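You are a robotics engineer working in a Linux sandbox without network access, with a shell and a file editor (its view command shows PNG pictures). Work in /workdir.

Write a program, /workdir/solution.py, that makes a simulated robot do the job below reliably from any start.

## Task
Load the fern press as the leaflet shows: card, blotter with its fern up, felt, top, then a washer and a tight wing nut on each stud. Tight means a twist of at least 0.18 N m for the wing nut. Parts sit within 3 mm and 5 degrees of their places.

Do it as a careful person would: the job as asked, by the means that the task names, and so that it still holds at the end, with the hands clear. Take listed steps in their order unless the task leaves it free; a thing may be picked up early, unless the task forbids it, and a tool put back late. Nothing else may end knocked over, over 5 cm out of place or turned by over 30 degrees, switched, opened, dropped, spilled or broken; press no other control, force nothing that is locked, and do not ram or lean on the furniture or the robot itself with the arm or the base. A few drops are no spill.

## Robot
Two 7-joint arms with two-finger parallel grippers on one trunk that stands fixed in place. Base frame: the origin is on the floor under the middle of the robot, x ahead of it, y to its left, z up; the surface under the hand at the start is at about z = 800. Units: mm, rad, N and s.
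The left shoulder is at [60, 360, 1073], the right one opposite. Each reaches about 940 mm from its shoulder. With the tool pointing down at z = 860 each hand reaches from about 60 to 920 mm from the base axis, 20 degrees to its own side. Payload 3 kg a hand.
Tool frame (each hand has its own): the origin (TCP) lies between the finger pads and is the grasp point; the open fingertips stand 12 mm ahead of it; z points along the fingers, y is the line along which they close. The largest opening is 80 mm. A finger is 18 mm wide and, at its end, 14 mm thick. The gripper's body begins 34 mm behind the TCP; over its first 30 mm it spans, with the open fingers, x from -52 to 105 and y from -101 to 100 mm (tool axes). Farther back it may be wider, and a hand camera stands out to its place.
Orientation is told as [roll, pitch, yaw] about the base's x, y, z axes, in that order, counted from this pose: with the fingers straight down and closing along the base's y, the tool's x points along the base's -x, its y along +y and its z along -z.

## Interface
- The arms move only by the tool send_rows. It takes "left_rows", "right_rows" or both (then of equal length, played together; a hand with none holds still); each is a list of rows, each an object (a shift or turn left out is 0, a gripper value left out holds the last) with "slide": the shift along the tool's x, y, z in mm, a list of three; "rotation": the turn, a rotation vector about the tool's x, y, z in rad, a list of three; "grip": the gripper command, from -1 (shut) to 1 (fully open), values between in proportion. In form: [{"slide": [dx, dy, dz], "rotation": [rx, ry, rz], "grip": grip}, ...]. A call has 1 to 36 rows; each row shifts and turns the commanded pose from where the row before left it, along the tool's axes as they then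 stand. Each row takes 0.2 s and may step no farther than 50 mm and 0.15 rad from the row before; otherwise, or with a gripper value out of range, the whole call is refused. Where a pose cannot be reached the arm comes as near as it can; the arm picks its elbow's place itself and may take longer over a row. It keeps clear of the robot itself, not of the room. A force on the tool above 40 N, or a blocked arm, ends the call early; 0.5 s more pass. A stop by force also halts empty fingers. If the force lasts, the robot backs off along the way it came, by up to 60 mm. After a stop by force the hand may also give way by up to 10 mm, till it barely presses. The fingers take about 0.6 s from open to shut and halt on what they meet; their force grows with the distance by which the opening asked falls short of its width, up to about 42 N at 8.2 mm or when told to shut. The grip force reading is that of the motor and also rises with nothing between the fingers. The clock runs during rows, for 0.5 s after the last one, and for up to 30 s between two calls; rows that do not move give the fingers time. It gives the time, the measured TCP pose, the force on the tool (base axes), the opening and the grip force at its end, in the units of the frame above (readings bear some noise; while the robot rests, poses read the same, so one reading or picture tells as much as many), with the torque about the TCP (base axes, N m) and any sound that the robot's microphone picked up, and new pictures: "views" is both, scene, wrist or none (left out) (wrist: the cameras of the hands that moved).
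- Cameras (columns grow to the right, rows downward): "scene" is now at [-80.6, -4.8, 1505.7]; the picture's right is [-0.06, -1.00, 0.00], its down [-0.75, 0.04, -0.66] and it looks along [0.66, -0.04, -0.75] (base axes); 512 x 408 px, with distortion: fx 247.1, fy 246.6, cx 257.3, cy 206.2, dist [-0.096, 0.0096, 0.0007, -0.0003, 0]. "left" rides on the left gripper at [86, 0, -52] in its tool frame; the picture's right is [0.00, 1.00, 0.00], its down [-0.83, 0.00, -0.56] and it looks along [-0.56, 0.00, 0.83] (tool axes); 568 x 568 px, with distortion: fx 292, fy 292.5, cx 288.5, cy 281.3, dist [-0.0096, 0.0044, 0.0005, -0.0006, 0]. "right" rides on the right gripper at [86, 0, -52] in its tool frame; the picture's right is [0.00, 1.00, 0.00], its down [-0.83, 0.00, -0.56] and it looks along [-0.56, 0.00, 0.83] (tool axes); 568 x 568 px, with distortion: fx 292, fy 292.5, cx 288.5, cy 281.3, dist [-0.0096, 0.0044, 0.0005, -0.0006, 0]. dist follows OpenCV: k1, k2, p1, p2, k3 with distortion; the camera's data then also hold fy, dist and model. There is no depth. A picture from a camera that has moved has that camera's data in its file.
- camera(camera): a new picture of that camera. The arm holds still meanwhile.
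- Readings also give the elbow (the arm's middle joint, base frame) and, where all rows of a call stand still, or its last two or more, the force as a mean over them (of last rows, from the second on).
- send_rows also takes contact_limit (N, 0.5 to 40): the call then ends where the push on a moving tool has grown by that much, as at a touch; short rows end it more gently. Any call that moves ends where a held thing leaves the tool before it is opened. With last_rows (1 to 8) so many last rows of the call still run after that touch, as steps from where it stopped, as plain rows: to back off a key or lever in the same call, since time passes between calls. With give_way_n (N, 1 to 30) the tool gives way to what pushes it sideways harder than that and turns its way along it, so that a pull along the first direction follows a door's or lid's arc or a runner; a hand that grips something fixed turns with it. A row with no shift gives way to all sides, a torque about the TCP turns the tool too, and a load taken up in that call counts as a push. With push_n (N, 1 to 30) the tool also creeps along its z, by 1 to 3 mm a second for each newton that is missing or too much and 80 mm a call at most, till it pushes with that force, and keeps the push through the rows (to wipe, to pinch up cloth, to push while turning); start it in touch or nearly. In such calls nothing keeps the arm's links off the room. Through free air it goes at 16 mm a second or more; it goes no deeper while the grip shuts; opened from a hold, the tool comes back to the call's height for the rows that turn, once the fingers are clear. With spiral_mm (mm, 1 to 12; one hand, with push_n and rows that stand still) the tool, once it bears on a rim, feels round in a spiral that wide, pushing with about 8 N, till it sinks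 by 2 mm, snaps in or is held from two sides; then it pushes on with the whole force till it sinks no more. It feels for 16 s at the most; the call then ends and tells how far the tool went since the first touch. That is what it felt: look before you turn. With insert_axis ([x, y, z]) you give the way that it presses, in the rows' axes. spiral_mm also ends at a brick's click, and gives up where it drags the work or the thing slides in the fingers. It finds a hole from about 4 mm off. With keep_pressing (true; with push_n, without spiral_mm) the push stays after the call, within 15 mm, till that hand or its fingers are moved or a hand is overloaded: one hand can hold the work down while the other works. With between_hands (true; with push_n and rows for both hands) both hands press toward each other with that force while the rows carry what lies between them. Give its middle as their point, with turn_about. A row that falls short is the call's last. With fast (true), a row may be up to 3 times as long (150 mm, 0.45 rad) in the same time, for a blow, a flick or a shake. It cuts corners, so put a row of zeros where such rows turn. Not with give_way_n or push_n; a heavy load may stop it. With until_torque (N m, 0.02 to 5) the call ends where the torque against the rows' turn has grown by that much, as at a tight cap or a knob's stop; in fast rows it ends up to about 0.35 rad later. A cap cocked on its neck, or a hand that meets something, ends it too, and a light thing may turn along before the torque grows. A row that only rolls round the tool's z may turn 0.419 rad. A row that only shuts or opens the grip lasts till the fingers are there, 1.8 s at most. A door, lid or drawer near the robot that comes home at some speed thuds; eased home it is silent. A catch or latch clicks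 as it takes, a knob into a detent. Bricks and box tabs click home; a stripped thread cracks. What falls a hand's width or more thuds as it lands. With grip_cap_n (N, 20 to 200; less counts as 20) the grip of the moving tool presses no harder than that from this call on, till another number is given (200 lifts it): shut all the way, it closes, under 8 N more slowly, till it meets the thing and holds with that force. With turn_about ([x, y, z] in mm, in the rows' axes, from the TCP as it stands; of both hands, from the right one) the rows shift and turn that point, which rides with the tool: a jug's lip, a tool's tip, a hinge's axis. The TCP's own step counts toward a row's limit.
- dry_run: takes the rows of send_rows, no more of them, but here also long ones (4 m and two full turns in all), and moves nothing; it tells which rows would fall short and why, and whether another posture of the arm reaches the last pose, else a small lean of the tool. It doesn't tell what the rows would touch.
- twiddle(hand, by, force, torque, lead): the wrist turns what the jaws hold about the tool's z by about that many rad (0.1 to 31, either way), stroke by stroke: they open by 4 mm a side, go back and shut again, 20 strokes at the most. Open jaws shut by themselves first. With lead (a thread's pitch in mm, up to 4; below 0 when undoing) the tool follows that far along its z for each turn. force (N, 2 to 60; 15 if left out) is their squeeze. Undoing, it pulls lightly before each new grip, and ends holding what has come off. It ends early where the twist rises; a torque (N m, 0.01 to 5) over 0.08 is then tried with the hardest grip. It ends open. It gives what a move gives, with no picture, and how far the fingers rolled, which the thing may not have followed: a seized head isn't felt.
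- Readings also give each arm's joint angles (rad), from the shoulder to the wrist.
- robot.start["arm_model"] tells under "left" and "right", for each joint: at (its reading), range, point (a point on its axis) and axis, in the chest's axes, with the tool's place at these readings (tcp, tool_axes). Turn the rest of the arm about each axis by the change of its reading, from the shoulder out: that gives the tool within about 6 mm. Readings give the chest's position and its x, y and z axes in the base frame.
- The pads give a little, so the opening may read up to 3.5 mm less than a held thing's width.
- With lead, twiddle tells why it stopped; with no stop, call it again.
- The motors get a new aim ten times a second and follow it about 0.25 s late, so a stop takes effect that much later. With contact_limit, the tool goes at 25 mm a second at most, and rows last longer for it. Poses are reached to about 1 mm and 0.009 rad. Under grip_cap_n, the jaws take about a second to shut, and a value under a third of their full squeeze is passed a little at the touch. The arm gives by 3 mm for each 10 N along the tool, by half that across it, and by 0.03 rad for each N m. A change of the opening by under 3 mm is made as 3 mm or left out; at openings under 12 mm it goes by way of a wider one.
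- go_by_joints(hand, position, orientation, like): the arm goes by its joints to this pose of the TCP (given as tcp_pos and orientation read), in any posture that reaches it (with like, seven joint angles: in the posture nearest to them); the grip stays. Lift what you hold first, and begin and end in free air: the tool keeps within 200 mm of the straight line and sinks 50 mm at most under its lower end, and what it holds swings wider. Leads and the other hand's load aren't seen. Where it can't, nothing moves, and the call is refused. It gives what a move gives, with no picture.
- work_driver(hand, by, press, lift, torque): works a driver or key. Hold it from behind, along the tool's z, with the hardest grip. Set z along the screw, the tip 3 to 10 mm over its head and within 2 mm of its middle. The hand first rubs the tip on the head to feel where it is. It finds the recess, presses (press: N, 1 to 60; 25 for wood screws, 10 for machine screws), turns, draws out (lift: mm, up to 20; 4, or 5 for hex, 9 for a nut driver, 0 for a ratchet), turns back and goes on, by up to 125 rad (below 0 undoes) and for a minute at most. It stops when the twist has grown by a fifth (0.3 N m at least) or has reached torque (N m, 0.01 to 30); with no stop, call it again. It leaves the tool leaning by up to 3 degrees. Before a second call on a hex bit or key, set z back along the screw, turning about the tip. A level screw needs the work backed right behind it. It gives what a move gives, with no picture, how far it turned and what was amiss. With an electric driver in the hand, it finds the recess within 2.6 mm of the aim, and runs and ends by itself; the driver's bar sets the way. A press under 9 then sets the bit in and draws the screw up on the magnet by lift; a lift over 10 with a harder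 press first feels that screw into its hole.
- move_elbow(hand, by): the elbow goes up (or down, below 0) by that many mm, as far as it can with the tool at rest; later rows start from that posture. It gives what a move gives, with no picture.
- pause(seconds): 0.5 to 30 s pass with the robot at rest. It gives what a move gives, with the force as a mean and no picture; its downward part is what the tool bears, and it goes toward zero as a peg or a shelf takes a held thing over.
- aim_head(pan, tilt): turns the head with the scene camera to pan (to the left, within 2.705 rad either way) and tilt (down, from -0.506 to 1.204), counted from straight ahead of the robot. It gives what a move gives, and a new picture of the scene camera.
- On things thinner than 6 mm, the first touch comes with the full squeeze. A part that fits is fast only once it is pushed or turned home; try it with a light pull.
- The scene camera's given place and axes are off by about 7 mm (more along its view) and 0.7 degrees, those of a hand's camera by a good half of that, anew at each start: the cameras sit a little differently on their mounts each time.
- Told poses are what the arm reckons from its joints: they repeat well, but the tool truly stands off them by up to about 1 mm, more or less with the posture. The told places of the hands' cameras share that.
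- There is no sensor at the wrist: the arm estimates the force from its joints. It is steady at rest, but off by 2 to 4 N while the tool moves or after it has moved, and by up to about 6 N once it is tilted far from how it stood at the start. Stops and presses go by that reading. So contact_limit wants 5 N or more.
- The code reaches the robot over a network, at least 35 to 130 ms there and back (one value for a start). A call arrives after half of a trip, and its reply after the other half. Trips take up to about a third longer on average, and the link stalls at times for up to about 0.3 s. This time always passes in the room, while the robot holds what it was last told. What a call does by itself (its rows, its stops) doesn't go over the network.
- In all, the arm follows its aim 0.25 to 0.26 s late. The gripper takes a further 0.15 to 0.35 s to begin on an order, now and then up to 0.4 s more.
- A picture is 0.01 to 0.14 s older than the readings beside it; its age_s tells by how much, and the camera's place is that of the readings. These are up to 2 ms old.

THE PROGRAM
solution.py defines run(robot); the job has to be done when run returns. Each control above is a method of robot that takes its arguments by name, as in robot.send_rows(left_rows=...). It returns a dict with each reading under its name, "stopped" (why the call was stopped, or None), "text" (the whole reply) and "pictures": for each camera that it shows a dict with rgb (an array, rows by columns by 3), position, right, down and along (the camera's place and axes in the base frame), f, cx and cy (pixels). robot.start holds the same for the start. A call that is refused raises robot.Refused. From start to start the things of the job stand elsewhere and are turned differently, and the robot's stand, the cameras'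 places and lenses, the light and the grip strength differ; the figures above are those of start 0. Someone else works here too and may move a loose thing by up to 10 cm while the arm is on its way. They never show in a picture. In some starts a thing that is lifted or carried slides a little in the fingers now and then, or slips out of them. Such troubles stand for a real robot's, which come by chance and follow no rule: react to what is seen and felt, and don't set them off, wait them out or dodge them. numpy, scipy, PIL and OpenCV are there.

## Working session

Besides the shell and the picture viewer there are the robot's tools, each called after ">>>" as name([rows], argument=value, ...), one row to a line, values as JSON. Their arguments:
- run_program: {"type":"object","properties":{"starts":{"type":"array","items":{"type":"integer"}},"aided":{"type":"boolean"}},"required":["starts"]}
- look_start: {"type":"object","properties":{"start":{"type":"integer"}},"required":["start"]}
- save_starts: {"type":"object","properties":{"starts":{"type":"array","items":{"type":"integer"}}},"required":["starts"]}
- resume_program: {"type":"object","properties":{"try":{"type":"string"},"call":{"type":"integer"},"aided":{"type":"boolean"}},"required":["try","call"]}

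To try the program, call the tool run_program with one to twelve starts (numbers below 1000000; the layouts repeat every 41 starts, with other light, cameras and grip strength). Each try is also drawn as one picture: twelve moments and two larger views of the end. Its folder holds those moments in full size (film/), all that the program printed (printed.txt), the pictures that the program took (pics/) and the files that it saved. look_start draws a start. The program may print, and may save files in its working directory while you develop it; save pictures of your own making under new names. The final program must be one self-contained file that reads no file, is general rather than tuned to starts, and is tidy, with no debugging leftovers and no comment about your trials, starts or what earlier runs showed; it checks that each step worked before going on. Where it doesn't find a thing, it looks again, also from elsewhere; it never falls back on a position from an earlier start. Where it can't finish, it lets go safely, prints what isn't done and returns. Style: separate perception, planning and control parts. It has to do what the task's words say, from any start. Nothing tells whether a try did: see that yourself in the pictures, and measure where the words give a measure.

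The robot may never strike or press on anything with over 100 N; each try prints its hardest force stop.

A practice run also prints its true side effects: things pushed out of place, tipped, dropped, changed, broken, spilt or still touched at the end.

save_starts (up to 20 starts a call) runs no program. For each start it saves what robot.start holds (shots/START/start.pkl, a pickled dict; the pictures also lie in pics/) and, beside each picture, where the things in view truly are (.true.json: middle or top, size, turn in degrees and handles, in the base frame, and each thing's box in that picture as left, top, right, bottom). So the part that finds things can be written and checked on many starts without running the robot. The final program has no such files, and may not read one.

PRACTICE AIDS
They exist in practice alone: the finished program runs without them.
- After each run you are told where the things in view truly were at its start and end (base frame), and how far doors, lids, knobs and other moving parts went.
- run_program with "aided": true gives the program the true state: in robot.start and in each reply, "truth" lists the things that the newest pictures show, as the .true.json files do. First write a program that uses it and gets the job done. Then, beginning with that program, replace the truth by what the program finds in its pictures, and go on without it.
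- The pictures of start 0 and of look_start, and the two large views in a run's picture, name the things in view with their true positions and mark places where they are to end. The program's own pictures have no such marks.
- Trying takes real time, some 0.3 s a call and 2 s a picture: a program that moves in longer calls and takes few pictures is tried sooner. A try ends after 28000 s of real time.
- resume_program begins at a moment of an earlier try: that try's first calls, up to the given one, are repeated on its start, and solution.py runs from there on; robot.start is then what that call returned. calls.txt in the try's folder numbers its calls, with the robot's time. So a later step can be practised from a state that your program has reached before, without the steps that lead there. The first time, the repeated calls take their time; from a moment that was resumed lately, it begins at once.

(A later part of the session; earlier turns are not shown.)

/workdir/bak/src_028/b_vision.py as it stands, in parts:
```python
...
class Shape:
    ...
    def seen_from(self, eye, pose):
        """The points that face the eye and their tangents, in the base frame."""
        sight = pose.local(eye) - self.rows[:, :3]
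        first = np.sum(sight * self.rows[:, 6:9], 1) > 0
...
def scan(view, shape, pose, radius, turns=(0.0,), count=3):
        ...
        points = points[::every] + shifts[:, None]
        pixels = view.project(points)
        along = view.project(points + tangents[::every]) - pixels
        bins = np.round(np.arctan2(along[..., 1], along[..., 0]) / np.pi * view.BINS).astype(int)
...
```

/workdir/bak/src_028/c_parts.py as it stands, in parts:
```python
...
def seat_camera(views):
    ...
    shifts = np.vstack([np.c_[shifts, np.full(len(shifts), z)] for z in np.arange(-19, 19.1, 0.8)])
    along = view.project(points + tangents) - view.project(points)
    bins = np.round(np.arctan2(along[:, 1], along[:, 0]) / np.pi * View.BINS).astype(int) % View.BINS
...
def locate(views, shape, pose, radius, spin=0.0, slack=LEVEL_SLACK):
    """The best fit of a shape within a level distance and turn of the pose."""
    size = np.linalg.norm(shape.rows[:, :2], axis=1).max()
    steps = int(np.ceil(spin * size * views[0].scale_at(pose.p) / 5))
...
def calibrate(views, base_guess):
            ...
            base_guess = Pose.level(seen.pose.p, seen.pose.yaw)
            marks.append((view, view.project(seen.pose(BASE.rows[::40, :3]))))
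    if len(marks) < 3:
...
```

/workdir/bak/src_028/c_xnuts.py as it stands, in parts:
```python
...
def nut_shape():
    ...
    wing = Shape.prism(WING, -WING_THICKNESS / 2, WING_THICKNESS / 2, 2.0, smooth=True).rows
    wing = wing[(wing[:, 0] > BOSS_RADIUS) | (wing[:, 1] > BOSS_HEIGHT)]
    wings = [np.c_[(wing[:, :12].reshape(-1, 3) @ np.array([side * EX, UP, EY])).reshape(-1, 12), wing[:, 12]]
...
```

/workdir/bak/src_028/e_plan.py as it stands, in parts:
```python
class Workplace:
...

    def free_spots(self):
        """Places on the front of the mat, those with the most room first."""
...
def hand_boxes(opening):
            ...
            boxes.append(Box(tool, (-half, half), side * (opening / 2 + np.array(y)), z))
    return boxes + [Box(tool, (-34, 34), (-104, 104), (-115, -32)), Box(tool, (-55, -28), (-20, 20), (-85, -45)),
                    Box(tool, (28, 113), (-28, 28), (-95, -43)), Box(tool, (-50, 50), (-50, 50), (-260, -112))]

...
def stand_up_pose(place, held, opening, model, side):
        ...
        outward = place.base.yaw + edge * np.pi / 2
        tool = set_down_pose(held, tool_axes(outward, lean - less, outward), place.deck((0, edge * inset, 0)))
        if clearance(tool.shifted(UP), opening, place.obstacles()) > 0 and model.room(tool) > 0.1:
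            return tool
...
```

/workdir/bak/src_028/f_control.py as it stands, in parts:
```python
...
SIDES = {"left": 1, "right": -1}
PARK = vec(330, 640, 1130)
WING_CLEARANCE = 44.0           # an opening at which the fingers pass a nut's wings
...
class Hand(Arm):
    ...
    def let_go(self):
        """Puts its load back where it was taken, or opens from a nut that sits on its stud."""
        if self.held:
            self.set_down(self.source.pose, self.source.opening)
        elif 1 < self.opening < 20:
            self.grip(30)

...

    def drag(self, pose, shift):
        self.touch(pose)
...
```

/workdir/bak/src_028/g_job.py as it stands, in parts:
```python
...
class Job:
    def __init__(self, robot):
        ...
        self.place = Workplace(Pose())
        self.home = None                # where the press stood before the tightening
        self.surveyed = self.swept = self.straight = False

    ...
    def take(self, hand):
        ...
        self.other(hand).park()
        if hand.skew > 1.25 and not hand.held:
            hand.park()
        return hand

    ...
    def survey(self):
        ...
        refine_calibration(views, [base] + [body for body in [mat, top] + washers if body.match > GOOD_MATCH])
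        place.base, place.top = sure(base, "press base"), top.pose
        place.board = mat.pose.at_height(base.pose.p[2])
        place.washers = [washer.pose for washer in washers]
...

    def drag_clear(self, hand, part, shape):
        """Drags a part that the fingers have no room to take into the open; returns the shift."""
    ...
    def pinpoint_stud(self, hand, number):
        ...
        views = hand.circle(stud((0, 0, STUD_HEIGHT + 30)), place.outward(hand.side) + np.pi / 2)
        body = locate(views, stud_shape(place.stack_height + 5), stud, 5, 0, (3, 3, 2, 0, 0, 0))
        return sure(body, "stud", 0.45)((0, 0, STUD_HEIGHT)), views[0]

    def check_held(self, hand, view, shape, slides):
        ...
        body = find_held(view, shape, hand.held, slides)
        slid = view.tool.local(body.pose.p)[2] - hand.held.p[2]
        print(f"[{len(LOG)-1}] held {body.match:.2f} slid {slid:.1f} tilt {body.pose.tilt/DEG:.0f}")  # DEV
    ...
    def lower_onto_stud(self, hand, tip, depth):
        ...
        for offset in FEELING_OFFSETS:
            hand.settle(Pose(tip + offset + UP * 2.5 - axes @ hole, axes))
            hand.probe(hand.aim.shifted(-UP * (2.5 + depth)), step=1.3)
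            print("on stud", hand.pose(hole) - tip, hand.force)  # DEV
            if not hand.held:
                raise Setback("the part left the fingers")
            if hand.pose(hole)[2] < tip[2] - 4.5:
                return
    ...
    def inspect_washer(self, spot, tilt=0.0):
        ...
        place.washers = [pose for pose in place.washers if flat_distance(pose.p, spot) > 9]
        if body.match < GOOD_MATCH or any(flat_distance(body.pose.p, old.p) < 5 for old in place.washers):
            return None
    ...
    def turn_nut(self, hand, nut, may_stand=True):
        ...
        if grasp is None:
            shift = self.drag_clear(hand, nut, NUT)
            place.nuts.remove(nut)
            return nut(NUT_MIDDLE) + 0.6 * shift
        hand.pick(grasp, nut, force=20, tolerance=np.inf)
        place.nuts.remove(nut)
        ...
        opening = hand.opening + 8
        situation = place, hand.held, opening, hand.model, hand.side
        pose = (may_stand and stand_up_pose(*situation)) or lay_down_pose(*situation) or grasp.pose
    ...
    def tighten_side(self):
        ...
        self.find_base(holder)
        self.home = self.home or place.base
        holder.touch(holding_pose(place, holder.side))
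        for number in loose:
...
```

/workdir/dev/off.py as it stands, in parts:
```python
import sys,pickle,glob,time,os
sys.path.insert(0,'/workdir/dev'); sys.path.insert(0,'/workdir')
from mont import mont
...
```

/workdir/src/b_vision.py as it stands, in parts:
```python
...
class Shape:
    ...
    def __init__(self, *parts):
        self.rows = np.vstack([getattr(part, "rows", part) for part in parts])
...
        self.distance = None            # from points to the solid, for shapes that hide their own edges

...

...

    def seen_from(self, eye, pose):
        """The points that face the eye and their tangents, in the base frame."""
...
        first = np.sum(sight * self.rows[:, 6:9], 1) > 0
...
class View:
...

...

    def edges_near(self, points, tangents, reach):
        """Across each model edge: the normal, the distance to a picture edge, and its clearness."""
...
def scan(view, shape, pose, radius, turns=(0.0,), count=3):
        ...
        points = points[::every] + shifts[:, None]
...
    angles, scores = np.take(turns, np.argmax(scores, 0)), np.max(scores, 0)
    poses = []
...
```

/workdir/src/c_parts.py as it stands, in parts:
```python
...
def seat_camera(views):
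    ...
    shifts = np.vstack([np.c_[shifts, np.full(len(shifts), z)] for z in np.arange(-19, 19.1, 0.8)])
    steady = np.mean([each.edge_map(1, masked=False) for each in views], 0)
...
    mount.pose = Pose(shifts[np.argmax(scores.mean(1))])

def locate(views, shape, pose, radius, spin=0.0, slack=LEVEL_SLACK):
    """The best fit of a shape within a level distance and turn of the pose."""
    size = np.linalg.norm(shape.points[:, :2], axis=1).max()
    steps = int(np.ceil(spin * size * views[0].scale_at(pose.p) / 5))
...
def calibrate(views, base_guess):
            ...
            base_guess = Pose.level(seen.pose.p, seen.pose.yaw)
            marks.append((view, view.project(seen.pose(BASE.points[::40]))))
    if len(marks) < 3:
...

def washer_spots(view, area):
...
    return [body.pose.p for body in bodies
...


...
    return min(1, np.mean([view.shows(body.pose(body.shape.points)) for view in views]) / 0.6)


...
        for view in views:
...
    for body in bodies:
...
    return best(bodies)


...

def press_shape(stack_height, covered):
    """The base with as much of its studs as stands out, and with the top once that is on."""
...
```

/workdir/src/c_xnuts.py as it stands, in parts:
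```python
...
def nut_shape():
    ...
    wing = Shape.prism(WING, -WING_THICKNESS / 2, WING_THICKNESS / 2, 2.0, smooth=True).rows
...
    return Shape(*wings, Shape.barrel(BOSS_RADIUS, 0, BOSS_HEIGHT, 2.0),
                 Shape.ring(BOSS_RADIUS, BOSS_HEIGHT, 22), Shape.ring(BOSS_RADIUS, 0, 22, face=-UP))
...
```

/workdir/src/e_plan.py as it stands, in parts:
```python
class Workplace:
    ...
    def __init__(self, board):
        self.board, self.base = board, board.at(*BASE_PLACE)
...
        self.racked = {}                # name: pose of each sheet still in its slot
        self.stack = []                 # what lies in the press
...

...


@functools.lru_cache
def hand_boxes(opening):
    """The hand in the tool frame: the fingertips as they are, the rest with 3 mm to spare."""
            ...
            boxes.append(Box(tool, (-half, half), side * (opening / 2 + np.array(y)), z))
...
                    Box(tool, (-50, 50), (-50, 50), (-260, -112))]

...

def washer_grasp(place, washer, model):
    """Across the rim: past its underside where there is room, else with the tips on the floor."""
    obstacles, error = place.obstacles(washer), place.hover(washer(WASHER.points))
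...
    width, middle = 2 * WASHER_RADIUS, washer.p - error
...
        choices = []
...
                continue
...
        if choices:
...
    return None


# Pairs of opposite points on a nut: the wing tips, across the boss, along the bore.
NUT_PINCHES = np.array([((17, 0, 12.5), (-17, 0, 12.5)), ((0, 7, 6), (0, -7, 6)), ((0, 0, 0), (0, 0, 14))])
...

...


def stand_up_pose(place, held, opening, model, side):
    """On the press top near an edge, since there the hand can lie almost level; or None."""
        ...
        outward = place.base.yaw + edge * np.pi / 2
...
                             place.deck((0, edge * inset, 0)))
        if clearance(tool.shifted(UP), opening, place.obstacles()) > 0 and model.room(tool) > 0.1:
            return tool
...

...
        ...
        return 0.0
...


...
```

```bash
cd /workdir; python3 - <<'E'
import sys; sys.path.insert(0,'/workdir/dev')
from ed import *
# ---- vision
sub(B,'''    def seen_from(self, eye, pose):''','''    def mapped(self, matrix):
        """The shape turned or mirrored."""
        return Shape(np.c_[(self.rows[:, :12].reshape(-1, 3) @ matrix.T).reshape(-1, 12), self.rows[:, 12]])

    def seen_from(self, eye, pose):''')
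sub(B,'''    def edges_near(self, points''','''    def bins(self, points, tangents):
        """Which of the edge map's directions each tangent has in the picture."""
        along = self.project(points + tangents) - self.project(points)
        return np.round(np.arctan2(along[..., 1], along[..., 0]) / np.pi * self.BINS).astype(int) % self.BINS

    def edges_near(self, points''')
between(B,'''        pixels = view.project(points)
        along = view.project(points + tangents[::every])''','''    angles, scores = np.take''','''        scores.append(edge_map[(view.bins(points, tangents[::every]), *view.index(view.project(points)))].mean(1))
''')
between(C,'''    along = view.project(points + tangents) - view.project(points)''','''    mount.pose = Pose(shifts[np''','''    steady = np.mean([each.edge_map(1, masked=False) for each in views], 0)
    pixels = view.project(points - (shifts @ view.pose.R.T)[:, None])
    scores = steady[(view.bins(points, tangents), *view.index(pixels))]
''')
between(N,'''    wing = wing[(wing[:, 0]''','''    return Shape(*wings''','''    wing = Shape(wing[(wing[:, 0] > BOSS_RADIUS) | (wing[:, 1] > BOSS_HEIGHT)])
    wings = [wing.mapped(np.c_[side * EX, UP, EY]) for side in (-1, 1)]
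''')
between(C,'def washer_spots','def press_shape','''def washer_spots(view, area):
    """Places over an area (a flat box) where something like a washer shows, flat or leaning."""
    middle, lean = Pose(view.on_level(view.centre, area.pose.p[2])[0] + UP * 3), Pose(R=turn(EX * 30 * DEG))
    poses = scan(view, WASHER, middle, 200, count=12)
    poses += [pose @ lean for pose in scan(view, WASHER.mapped(lean.R), middle, 160, np.arange(8) * np.pi / 4, 12)]
    bodies = fit([view], WASHER, poses, (3, 3, 3, 0.2, 0.2, 0))
    return [body.pose.p for body in bodies
            if body.match * shown_share([view], body) > 0.65 and area.distance(body.pose.p) < 15]


def shown_share(views, body):
    """Falls from 1 toward 0 once most of a body is hidden."""
    return min(1, np.mean([view.shows(body.pose(body.shape.rows[:, :3])) for view in views]) / 0.6)


def fit_washer(views, near):
    """A washer's pose from views on several sides; mostly it lies flat, but it may lean on something."""
    bodies = [best(locate(views, WASHER, Pose(near - UP * lower), 12, 0, (4, 4, 2, 0, 0, 0)) for lower in (0, 3, -3))]
    if bodies[0].match < 0.75:
        leans = [turn(heading(toward * DEG) * tilt * DEG) for tilt in (10, 28, 48, 70) for toward in range(0, 360, 30)]
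        ticks = np.arange(-15, 15.1, 1.2)
        grid = near + np.stack(np.meshgrid(ticks, ticks, ticks[4:-4]), -1).reshape(-1, 3)
        scores = np.zeros((len(leans), len(grid)))
        for view in views:
            edge_map, shifts = view.edge_map(1), view.project(grid[:, None]) - view.project(near)
            for score, axes in zip(scores, leans):
                points, tangents = (rows[::2] for rows in WASHER.seen_from(view.pose.p, Pose(near, axes)))
                score += edge_map[(view.bins(points, tangents), *view.index(view.project(points) + shifts))].mean(1)
        poses = [Pose(grid[scores[k].argmax()], leans[k]) for k in np.argsort(-scores.max(1))[:8]]
        bodies += fit(views, WASHER, poses, (3, 3, 3, 0.3, 0.3, 0))
    for body in bodies:
        body.match *= shown_share(views, body)
    return best(bodies)


def fit_stud(views, low, expected):
    """The free end of a stud: first in each view alone, then in all of them."""
    shape = stud_shape(low)
    seen = [locate([view], shape, expected, 9, 0, (3, 3, 0, 0, 0, 0)).pose.p for view in views]
    guesses = [Pose((a + b) / 2) for a, b in itertools.combinations_with_replacement(seen, 2)]
    return fit(views, shape, guesses, (3, 3, 2, 0, 0, 0))[0]


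def find_held(view, shape, held, slides):
    """A small part between the fingers; it may have slid along them or tipped about their line."""
    rest = view.tool @ held
    poses = [rest.at(0, 0, -slid).turned(rest.R[:, 1] * tip) for slid in slides for tip in (0, -0.5, 0.5)]
    bodies = fit([view], shape, poses, (0.5, 0.5, 0.5, 0.01, 0.1, 0.1), True)
    return max(bodies, key=lambda body: body.match + 0.12 * (body.expected is poses[0]))


''')
# ---- plan
sub(P,'''        self.racked = {}  ''','''        self.home = self.base           # where the press stood at first
        self.racked = {}  ''')
between(P,'''    def free_spots(self)''','''@functools.lru_cache
def hand_boxes''','''    def free_spots(self, side):
        """Places on the front of the mat; first those with room around them, and on that side."""
        places = np.array([(x, sign * y, 1) for x in (-105, -85) for y in range(150, 270, 15) for sign in (-1, 1)])
        merit = np.minimum(self.open_space(self.board(places)), 65) + 10 * side * np.sign(places[:, 1])
        return self.board(places[np.argsort(-merit, kind="stable")] - UP)


''')
sub(P,'''    return boxes + [Box(tool, (-34, 34), (-104, 104), (-115, -32)), Box(tool, (-55, -28), (-20, 20), (-85, -45)),
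                    Box(tool, (28, 113), (-28, 28), (-95, -43)), Box(tool, (-50, 50), (-50, 50), (-260, -112))]''',
'''    return boxes + [Box(tool, (-28, 28), (-104, 104), (-47, -32)), Box(tool, (-34, 34), (-104, 104), (-115, -47)),
                    Box(tool, (-55, -28), (-20, 20), (-85, -45)), Box(tool, (28, 113), (-28, 28), (-95, -43)),
                    Box(tool, (-50, 50), (-50, 50), (-260, -112))]''')
between(P,'def washer_grasp','# Pairs of opposite','''def washer_grasp(place, washer, model):
    """Across the rim: past its underside where there is room, else with the tips on the floor."""
    obstacles, error = place.obstacles(washer), place.hover(washer(WASHER.rows[:, :3]))
    obstacles.sort(key=lambda box: box.distance(washer.p))
    width, middle = 2 * WASHER_RADIUS, washer.p - error
    for aside, depth in itertools.product((0, -4, 4, -7, 7), (5.0, 2.5, 0.0)):
        choices = []
        for yaw in place.board.yaw + np.arange(0, 360, 5) * DEG:
            tool = Pose(middle + UP * (TIP - depth), tool_axes(yaw)).at(aside, 0, 0)
            if abs(tool.R[:, 1] @ washer.R[:, 2]) > 0.1 or place.failures(tool) > 1:
                continue
            raised = tool.shifted(UP * (0 if depth else 3))
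            gap = min(clearance(raised, opening, obstacles) for opening in (width + 6, width - 2.5))
            if gap > 1 and (depth or all(abs(place.floor_height(tool((0, y, 0))) - middle[2]) < 0.5
                                         for y in (-18, -11, 11, 18))):
                square = abs(np.cos(yaw - place.board.yaw)) * (not depth)
                choices.append((min(gap, 2.5) + min(model.room(tool), 0.2) * 10 + square, tool))
        if choices:
            tool = max(choices, key=lambda choice: choice[0])[1]
            return Grasp(tool.shifted(error), width, width + 6, on_floor=not depth)
    return None


''')
between(P,'def set_down_pose','def stand_up_pose','''def set_down_pose(points, axes, spot):
    """The tool's pose at which a load (points in the tool frame) or the fingertips just touch down."""
    lowest = (np.vstack([points, (-9, 0, TIP), (9, 0, TIP)]) @ axes[2]).min()
    return Pose(spot - (*axes[:2] @ points.mean(0), lowest), axes)


''')
sub(P,'''        tool = set_down_pose(held, tool_axes(outward, lean - less, outward), place.deck((0, edge * inset, 0)))
''','''        tool = set_down_pose(held(NUT.points), tool_axes(outward, lean - less, outward),
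                             place.deck((0, edge * inset, 0)))
''')
between(P,'def lay_down_pose','def holding_pose','''def lying_lean(held):
    """The lean at which a held nut that is let go comes to lie flat."""
    if abs(held.R[1, 2]) > 0.7 or held.R[0, 2] < -0.2:
        return 0.0
    return np.clip(standing_lean(held) % (2 * np.pi) - np.pi / 2, 0, 40 * DEG)


def lay_down_pose(place, points, lean, opening, model, side):
    """On a free spot of the mat, or None."""
    for spot, yaw in itertools.product(place.free_spots(side), place.board.yaw + side * vec(45, 0, -45, -90) * DEG):
        tool = set_down_pose(points, tool_axes(yaw, lean, yaw), spot)
        if model.room(tool) > 0.15 and clearance(tool.shifted(UP * 3), opening, place.obstacles()) > 1:
            return tool
    return None


def press_aside(place, part):
    """Where to slide the press so that there is room to take a part beside it, or None."""
    def gap(base, pose):
        return Box(base, (-75, 75), (-75, 75), (-20, 60)).distance(pose.p)

    beside = [pose for pose in place.washers + place.nuts if gap(place.base, pose) > 0]
    goals = [goal for goal in (place.home.at(*shift, 0) for shift in ((0, 0), (0, -45), (0, 45), (-40, 0), (28, 0)))
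             if all(gap(goal, pose) > min(gap(place.base, pose) - 2, 15) for pose in beside)]
    goal = max(goals, key=lambda goal: gap(goal, part), default=place.base)
    return goal if part in beside and gap(place.base, part) < min(70, gap(goal, part) - 15) else None


''')
for f in (C,P):
    sub(f,'.rows[:, :3]','.points',99)
sub(B,'''        self.distance = None ''','''        self.points = self.rows[:, :3]
        self.distance = None ''')
sub(B,'sight = pose.local(eye) - self.rows[:, :3]','sight = pose.local(eye) - self.points')
sub(C,'BASE.rows[::40, :3]','BASE.points[::40]',9)
sub(C,'shape.rows[:, :2]','shape.points[:, :2]')
# ---- control
sub(F,'PARK = vec(330, 640, 1130)','PARK, READY = vec(330, 640, 1130), vec(480, 130, 1110)      # of the left hand')
between(F,'    def park(self)','    def look(self','''    def resting_pose(self, point):
        return Pose(point * (1, self.side, 1), tool_axes(-self.side * 45 * DEG))

    @property
    def parked(self):
        return np.linalg.norm(self.aim.p - self.resting_pose(PARK).p) < 30

    def swing_to(self, point):
        """High over the table by the joints, which also sets the elbow upright."""
        rest = self.resting_pose(point)
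        with contextlib.suppress(Setback):
            self.link.call("go_by_joints", hand=self.name, position=rest.p.tolist(),
                           orientation=[0, 0, swing_and_yaw(rest.R)[1]], like=self.model.solve(rest)[0].tolist())
            self.aim = self.pose

    def park(self):
        if self.place is None:
            self.move(self.aim.at_height(PARK[2]), self.resting_pose(PARK))
        elif not self.parked:
            self.travel(self.resting_pose(PARK))
        if self.skew > 0.8 and not self.held:
            self.swing_to(PARK)

    def get_ready(self):
        if not self.held and (self.parked or self.skew > 1.2):
            if not self.parked:
                self.travel(self.resting_pose(READY))
            self.swing_to(READY)

''')
between(F,'    def drag(self','    def screw_stroke','')
# ---- job
between(J,'FEELING_OFFSETS = ','SETBACKS_IN_A_ROW,','''# In the tool frame; a held part's place is least certain toward and away from the camera.
FEELING_OFFSETS = ((0, 0), (0.9, 0), (-0.9, 0), (1.8, 0), (-1.8, 0), (0, 0.9), (0, -0.9), (2.8, 0), (-2.8, 0))
''')
sub(J,'''        self.home = None                # where the press stood before the tightening
''','')
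sub(J,'''        self.home = self.home or place.base
''','')
sub(J,'''        if hand.skew > 1.25 and not hand.held:
            hand.park()
''','''        hand.get_ready()
''')
sub(J,'''        place.base, place.top = sure(base, "press base"), top.pose
''','''        place.base = place.home = sure(base, "press base")
        place.top = top.pose
''')
between(J,'    def drag_clear','    def free_stud','''    def slide_press(self, goal):
        """By the handle of its top."""
        hand, place = self.take(self.hands["left"]), self.place
        for _ in range(4):
            self.find_base(hand)
            if flat_distance(place.base.p, goal.p) < 2.5 and abs(wrap(place.base.yaw - goal.yaw)) < 3 * DEG:
                return
            hand.pick(handle_grasp(place.deck.at(0, 0, -TOP_THICKNESS)), place.base, tolerance=3)
            tool, hand.held = goal.at_height(place.base.p[2]) @ hand.held.inverse(), None
            hand.move(tool, step=4)
            hand.grip(45)
            place.base = goal
        raise Setback("the press does not slide to its place")

    def make_room(self, part):
        goal = press_aside(self.place, part)
        if goal is None:
            self.place.failed_grasps.clear()
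            raise Setback("there is no room to take the part")
        self.slide_press(goal)

''')
sub(J,'''        body = locate(views, stud_shape(place.stack_height + 5), stud, 5, 0, (3, 3, 2, 0, 0, 0))
        return sure(body, "stud", 0.45)((0, 0, STUD_HEIGHT)), views[0]''','''        return sure(fit_stud(views, place.stack_height + 5, stud), "stud")((0, 0, STUD_HEIGHT)), views[0]''')
between(J,'''        slid = view.tool.local(body''','''    def lower_onto_stud''','''        shift = (view.tool.local(body.pose.p) - hand.held.p) * (1, 0, 1)
        print(f"[{len(LOG)-1}] held {body.match:.2f} tilt {body.pose.tilt/DEG:.0f}", hand.held.p, shift)  # DEV
        if body.match > GOOD_MATCH and body.pose.tilt > 18 * DEG:
            hand.let_go()
            raise Setback("the part tipped in the fingers")
        if body.match > GOOD_MATCH:
            # One camera only tells the shift across its line of sight; a large one is a slide downward.
            across = unit(np.cross(EY, hand.held.p - LENS))
            small = np.clip(shift @ across, -1.2, 1.2)
            hand.held = hand.held.shifted(0.7 * small * across + UP * (shift @ across - small) / across[2])

''')
sub(J,'hand.settle(Pose(tip + offset + UP * 2.5 - axes @ hole, axes))','hand.settle(Pose(tip + UP * 2.5 - axes @ hole, axes).at(*offset, 0))')
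sub(J,'print("on stud", hand.pose(hole) - tip, hand.force)','print("on stud", (hand.pose(hole) - tip) @ axes)')
sub(J,'tip[2] - 4.5','tip[2] - 6')
between(J,'''        hand = self.pick_washer()''','''        number = self.free_stud(hand, place.washer_on)''','''        hand = self.pick_washer()
        if not hand.held:
            return
''')
between(J,'    def find_washer','        print(f"[{len(LOG)-1}] washer','''    def find_washer(self):
        place = self.place
        seen = [pose.p for pose in place.washers + list(map(place.stud, place.washer_on))]
        seen += [nut((x, 0, z)) for nut in place.nuts for x, z in ((0, 4), (-8, 12), (8, 12))]
        for spot in self.sweep(washer_spots):
            if all(flat_distance(spot, old) > 12 for old in seen):
                seen.append(spot)
                if self.inspect_washer(spot):
                    return
        raise Setback("a washer is missing")

    def inspect_washer(self, spot):
        """Looks closely for a washer near a spot and notes it; returns its pose or None."""
        place = self.place
        body = fit_washer(self.take(self.hand_for(spot)).close_views(spot), spot)
''')
sub(J,'if body.match < GOOD_MATCH or any(flat_distance(body.pose.p, old.p) < 5','if body.match < 0.65 or any(flat_distance(body.pose.p, old.p) < 5')
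between(J,'    def pick_washer','    # ---- nuts','''    def pick_washer(self):
        """Takes the outermost washer on the side that is served next, once it lies flat and free."""
        place = self.place
        side = np.sign(STUDS[min(STUD_NUMBERS - place.washer_on)][1])
        spot = max(place.washers, key=lambda pose: side * place.board.local(pose.p)[1]).p
        for _ in range(5):
            hand, washer = self.hand_for(spot), self.inspect_washer(spot)
            if washer not in place.washers:
                raise Setback("the washer is not where it was looked for")
            grasp = washer_grasp(place, washer, hand.model)
            if grasp is None:
                self.free_washer(hand, washer)
                continue
            hand.pick(grasp, washer)
            place.washers.remove(washer)
            hand.move(hand.aim.shifted(UP * 12), step=6)
            if washer.tilt < 8 * DEG and abs(hand.held.p[0]) < 5:
                hand.held = Pose(hand.held.p * (1, 0, 1), TOOL_DOWN)
                return hand
            pose = lay_down_pose(place, hand.held(WASHER.points), 0, grasp.opening, hand.model, hand.side) or grasp.pose
            spot = pose(hand.held.p)
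            hand.set_down(pose, grasp.opening)
        raise Setback("the washer can't be taken")

    def free_washer(self, hand, washer):
        nut = next((nut for nut in self.place.nuts if flat_distance(nut.p, washer.p) < 50), None)
        if nut and not press_aside(self.place, washer):
            self.inspect_nut(self.turn_nut(hand, nut, may_stand=False))
        else:
            self.make_room(washer)

''')
sub(J,'''        hand = self.pick_washer()
        if not hand.held:
            return
''','''        hand = self.pick_washer()
''')
sub(J,'''            shift = self.drag_clear(hand, nut, NUT)
            place.nuts.remove(nut)
            return nut(NUT_MIDDLE) + 0.6 * shift
''','''            self.make_room(nut)
            return nut(NUT_MIDDLE)
''')
between(J,'''        situation = place, hand.held''','''        spot = (pose @ hand.held)(NUT''','''        means = opening, hand.model, hand.side
        pose = ((may_stand and stand_up_pose(place, hand.held, *means))
                or lay_down_pose(place, hand.held(NUT.points), lying_lean(hand.held), *means) or grasp.pose)
''')
between(J,'    def straighten_press','def run(robot)','''    def straighten_press(self):
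        self.slide_press(self.place.home)
        self.straight = True


''')
sub(F,'''        elif 1 < self.opening < 20:
            self.grip(30)''','''        elif 1 < self.opening < 25:
            self.grip(self.opening + 17)''')
sub(F,'or opens from a nut that sits on its stud.','or opens from what it grips on the press.')
E
./build.sh
cat > dev/w11.py <<'E'
from off import *
import re
for s in (80,114,125,180,245,276,320,364,373,420,470,517):
    r=Recal(f'028_start{s}'); T=r.tags('pinpoint_stud')[:30]; o=[]
    for k in range(0,len(T)-2,3):
        vs=[r[i] for i in T[k:k+3]][::-1]; p=r.place(T[k]); n=min(range(4),key=lambda n:flat_distance(p.stud(n).p,vs[0].tool.p))
        b=fit_stud(vs,p.stack_height+5,p.stud(n))
        P=[fit([v],b.shape,[b.pose],(3,3,0,0,0,0))[0].pose.p[:2] for v in vs]
        A=np.vstack([np.c_[np.eye(2),v.tool.R[:2,:2]] for v in vs]); x=np.linalg.lstsq(A,np.ravel(P),rcond=None)[0]
        o.append('%.2f/%.1f'%(b.match,np.linalg.norm(x[:2]-b.pose.p[:2])))
    print(s,*o)
E
python3 dev/w11.py
```

```text
2093 solution.py
80 0.76/0.2 0.83/0.2
114 0.92/0.2 0.79/0.4 0.92/0.2 0.86/0.2
125 0.95/0.3 0.98/0.1 0.92/0.3 0.92/0.3 0.94/0.2 0.80/0.3
180 0.88/0.0 0.91/0.2
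245 0.94/0.2 0.95/0.1 0.83/0.1
276 0.91/0.1 0.89/0.2 0.88/0.0 0.89/0.2 0.91/0.2 0.80/0.2 0.88/0.2 0.79/0.1
320 0.89/0.2 0.92/0.1 0.79/0.1
364 0.88/0.3 0.83/0.3 0.74/0.1
373 0.94/0.1 0.89/0.1 0.95/0.0 0.97/0.1 0.95/0.1 0.76/0.2 0.92/0.0 0.82/0.2 0.83/0.2
420 0.94/0.1 0.91/0.0 0.95/0.1 0.83/0.1 0.82/0.3 0.83/0.1 0.86/0.2 0.91/0.3
470 0.82/0.3 0.83/0.3 0.85/0.0 0.85/0.1 0.86/0.1 0.89/0.0 0.92/0.2 0.83/0.2 0.86/0.0
517 0.97/0.1 0.85/0.1 0.62/0.3
```

```bash
cd /workdir; cat > dev/w12.py <<'E'
from off import *
import re
st=pickle.load(open(f'shots/0/start.pkl','rb')); M={h:ArmModel(st,h) for h in SIDES}
for s in (80,114,180,245,276,320,364,373,517):
    r=Recal(f'028_start{s}'); seen=[]; low=[]
    for l in open(f'runs/028_start{s}/out.txt'):
        m=re.search(r'\[(\d+)\] washer (\d\.\d+) \[(.*)\]',l)
        if not m: continue
        i=int(m[1]); p=r.place(i); q=p.board(np.array(m[3].split(),float))
        if any(flat_distance(q,x)<10 for x in seen) or len(seen)>13: continue
        seen.append(q); vs=[r[k] for k in (i,i-1,i-2)]; t0=time.time()
        b=fit_washer(vs,q); t1=time.time(); L=p.board.local(b.pose.p)
        if b.match<.6: low.append(round(b.match,2)); continue
        if abs(L[0]+100)<1 and len(seen)>1: continue
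        p.washers=[w for w in p.washers if flat_distance(w.p,q)>20]+[b.pose]; p.home=p.base; g=washer_grasp(p,b.pose,M[vs[0].e['cam']])
        gs=g and 'yaw %.0f held %s'%(swing_and_yaw(g.pose.R)[1]/DEG,g.pose.local(b.pose.p).round()) or ('slide' if press_aside(p,b.pose) else 'NONE')
        print(s,i,m[2],'-> %.2f'%b.match,L.round(0),'t%.0f'%(b.pose.tilt/DEG),gs,'%.0f+%.0fs'%(t1-t0,time.time()-t1),flush=True)
    print(s,'low',*low)
E
timeout 570 python3 dev/w12.py
```

```text
80 55 0.88 -> 0.90 [-100.  -75.    8.] t0 yaw 75 held [0. 0. 7.] 0+0s
80 79 0.88 -> 0.96 [-42.  89.  -0.] t0 yaw -20 held [-4.  0. 12.] 0+1s
80 low 0.54
114 71 0.82 -> 0.83 [-100.  -75.    7.] t0 yaw 75 held [0. 0. 7.] 0+0s
114 100 0.55 -> 0.77 [ 1. 63. 42.] t0 yaw -35 held [ 7.  0. 12.] 0+3s
114 117 0.71 -> 0.89 [18. 98.  0.] t0 yaw -85 held [ 0.  0. 12.] 0+0s
114 136 0.65 -> 0.90 [ 34. 103.   0.] t0 yaw -95 held [ 0.  0. 12.] 0+0s
114 low 0.45
180 56 0.88 -> 0.87 [-100.  -74.    8.] t0 yaw 75 held [0. 0. 7.] 0+0s
180 70 0.83 -> 0.85 [-101.   75.    8.] t0 yaw -75 held [0. 0. 7.] 0+0s
180 96 0.55 -> 0.87 [-94.  26.   4.] t27 slide 2+1s
180 109 0.53 -> 0.63 [97. 86.  9.] t69 slide 2+0s
180 low 0.46 0.41 0.44 0.49 0.47 0.54 0.28 0.42 0.48
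245 54 0.90 -> 0.86 [-100.  -75.    7.] t0 yaw 75 held [0. 0. 7.] 0+0s
245 67 0.92 -> 0.92 [-80. -71.  -0.] t0 yaw 0 held [ 0.  0. 12.] 0+0s
245 125 0.74 -> 0.82 [-86.  78.   4.] t26 yaw 0 held [ 0.  0. 10.] 2+0s
245 128 0.54 -> 0.76 [-88.  27.   4.] t27 yaw 0 held [ 4.  0. 10.] 2+0s
245 low 0.57 0.54 0.59 0.54 0.58 0.47 0.43 0.5 0.52 0.53
276 66 0.90 -> 0.89 [-100.  -74.    7.] t0 yaw 75 held [0. 0. 7.] 0+0s
276 110 0.38 -> 0.81 [-85.  19.  -1.] t1 yaw -0 held [ 0.  0. 12.] 2+0s
276 120 0.67 -> 0.84 [-85.  19.  -1.] t0 yaw -0 held [ 0.  0. 12.] 0+0s
276 low 0.48
320 54 0.85 -> 0.87 [-100.  -76.    8.] t0 yaw 75 held [0. 0. 7.] 0+0s
320 87 0.85 -> 0.82 [-55.  22.  -0.] t0 slide 0+1s
320 112 0.42 -> 0.81 [-15. -57.  43.] t0 yaw 145 held [ 0.  0. 12.] 2+1s
320 124 0.40 -> 0.61 [-105.  -85.   -2.] t63 NONE 2+0s
320 low 0.48 0.51 0.39 0.51 0.57
364 55 0.87 -> 0.84 [-100.  -75.    7.] t0 yaw 75 held [0. 0. 7.] 0+0s
364 76 0.78 -> 0.85 [-90.  29.  10.] t0 yaw 0 held [7. 0. 7.] 0+2s
364 92 0.53 -> 0.90 [-124.   29.   11.] t3 yaw 0 held [0. 0. 7.] 2+0s
364 low 0.41 0.43 0.58 0.45 0.56 0.49 0.39 0.41 0.54
373 58 0.89 -> 0.89 [-100.  -75.    8.] t0 yaw 75 held [ 0.  0. 10.] 0+1s
373 72 0.35 -> 0.96 [ -4. -44.  43.] t0 yaw 30 held [ 0.  0. 12.] 2+1s
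373 78 0.86 -> 0.94 [ -4. -44.  43.] t0 yaw 30 held [ 0.  0. 12.] 0+1s
373 low
517 55 0.91 -> 0.92 [-100.  -75.    7.] t0 yaw 75 held [0. 0. 7.] 0+0s
517 76 0.85 -> 0.85 [-88.  77.   7.] t0 yaw 0 held [ 4. -0.  7.] 0+1s
517 89 0.30 -> 0.84 [-121.   77.    7.] t0 yaw 0 held [ 0.  0. 10.] 0+0s
517 125 0.80 -> 0.83 [-123.   79.    7.] t0 yaw -25 held [ 0.  0. 10.] 0+0s
517 low 0.5 0.56
```

```bash
cd /workdir && ls && cat build.sh && wc -l src/* solution.py && ls dev
```

```text
bak
build.sh
dev
lg.sh
pics
runs
shots
solution.py
src
start0
tab.py
#!/bin/bash
# build.sh            -> final solution (lines ending in "# DEV" dropped); build.sh dev [extra files] -> with logging
cd /workdir; if [ "$1" = dev ]; then shift; cat src/*.py dev/wrap.py "$@" > solution.py; else cat src/*.py | grep -v '# DEV$' > solution.py; fi
python3 -c "import runpy; runpy.run_path('solution.py')" && wc -l solution.py
   158 src/a_geometry.py
   269 src/b_vision.py
   252 src/c_parts.py
    87 src/c_xnuts.py
    68 src/d_kin.py
   388 src/e_plan.py
   288 src/f_control.py
   592 src/g_job.py
  2093 solution.py
  4195 total
after1.py
aid.py
base0.py
cal0.npy
cal0left.npy
cal0right.npy
cam.py
e1.py
e2.py
e3.py
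e4.py
e5.py
e6.py
ed.py
half.py
m1.py
m2.py
m3.py
mont.py
n1.py
n2.py
n3.py
n4.py
off.py
p1.py
s1.py
show.py
t1.py
t2.py
t3.py
w1.py
w10.py
w11.py
w12.py
w2.py
w3.py
w4.py
w5.py
w6.py
w7.py
w8.py
w9.py
wrap.py
```

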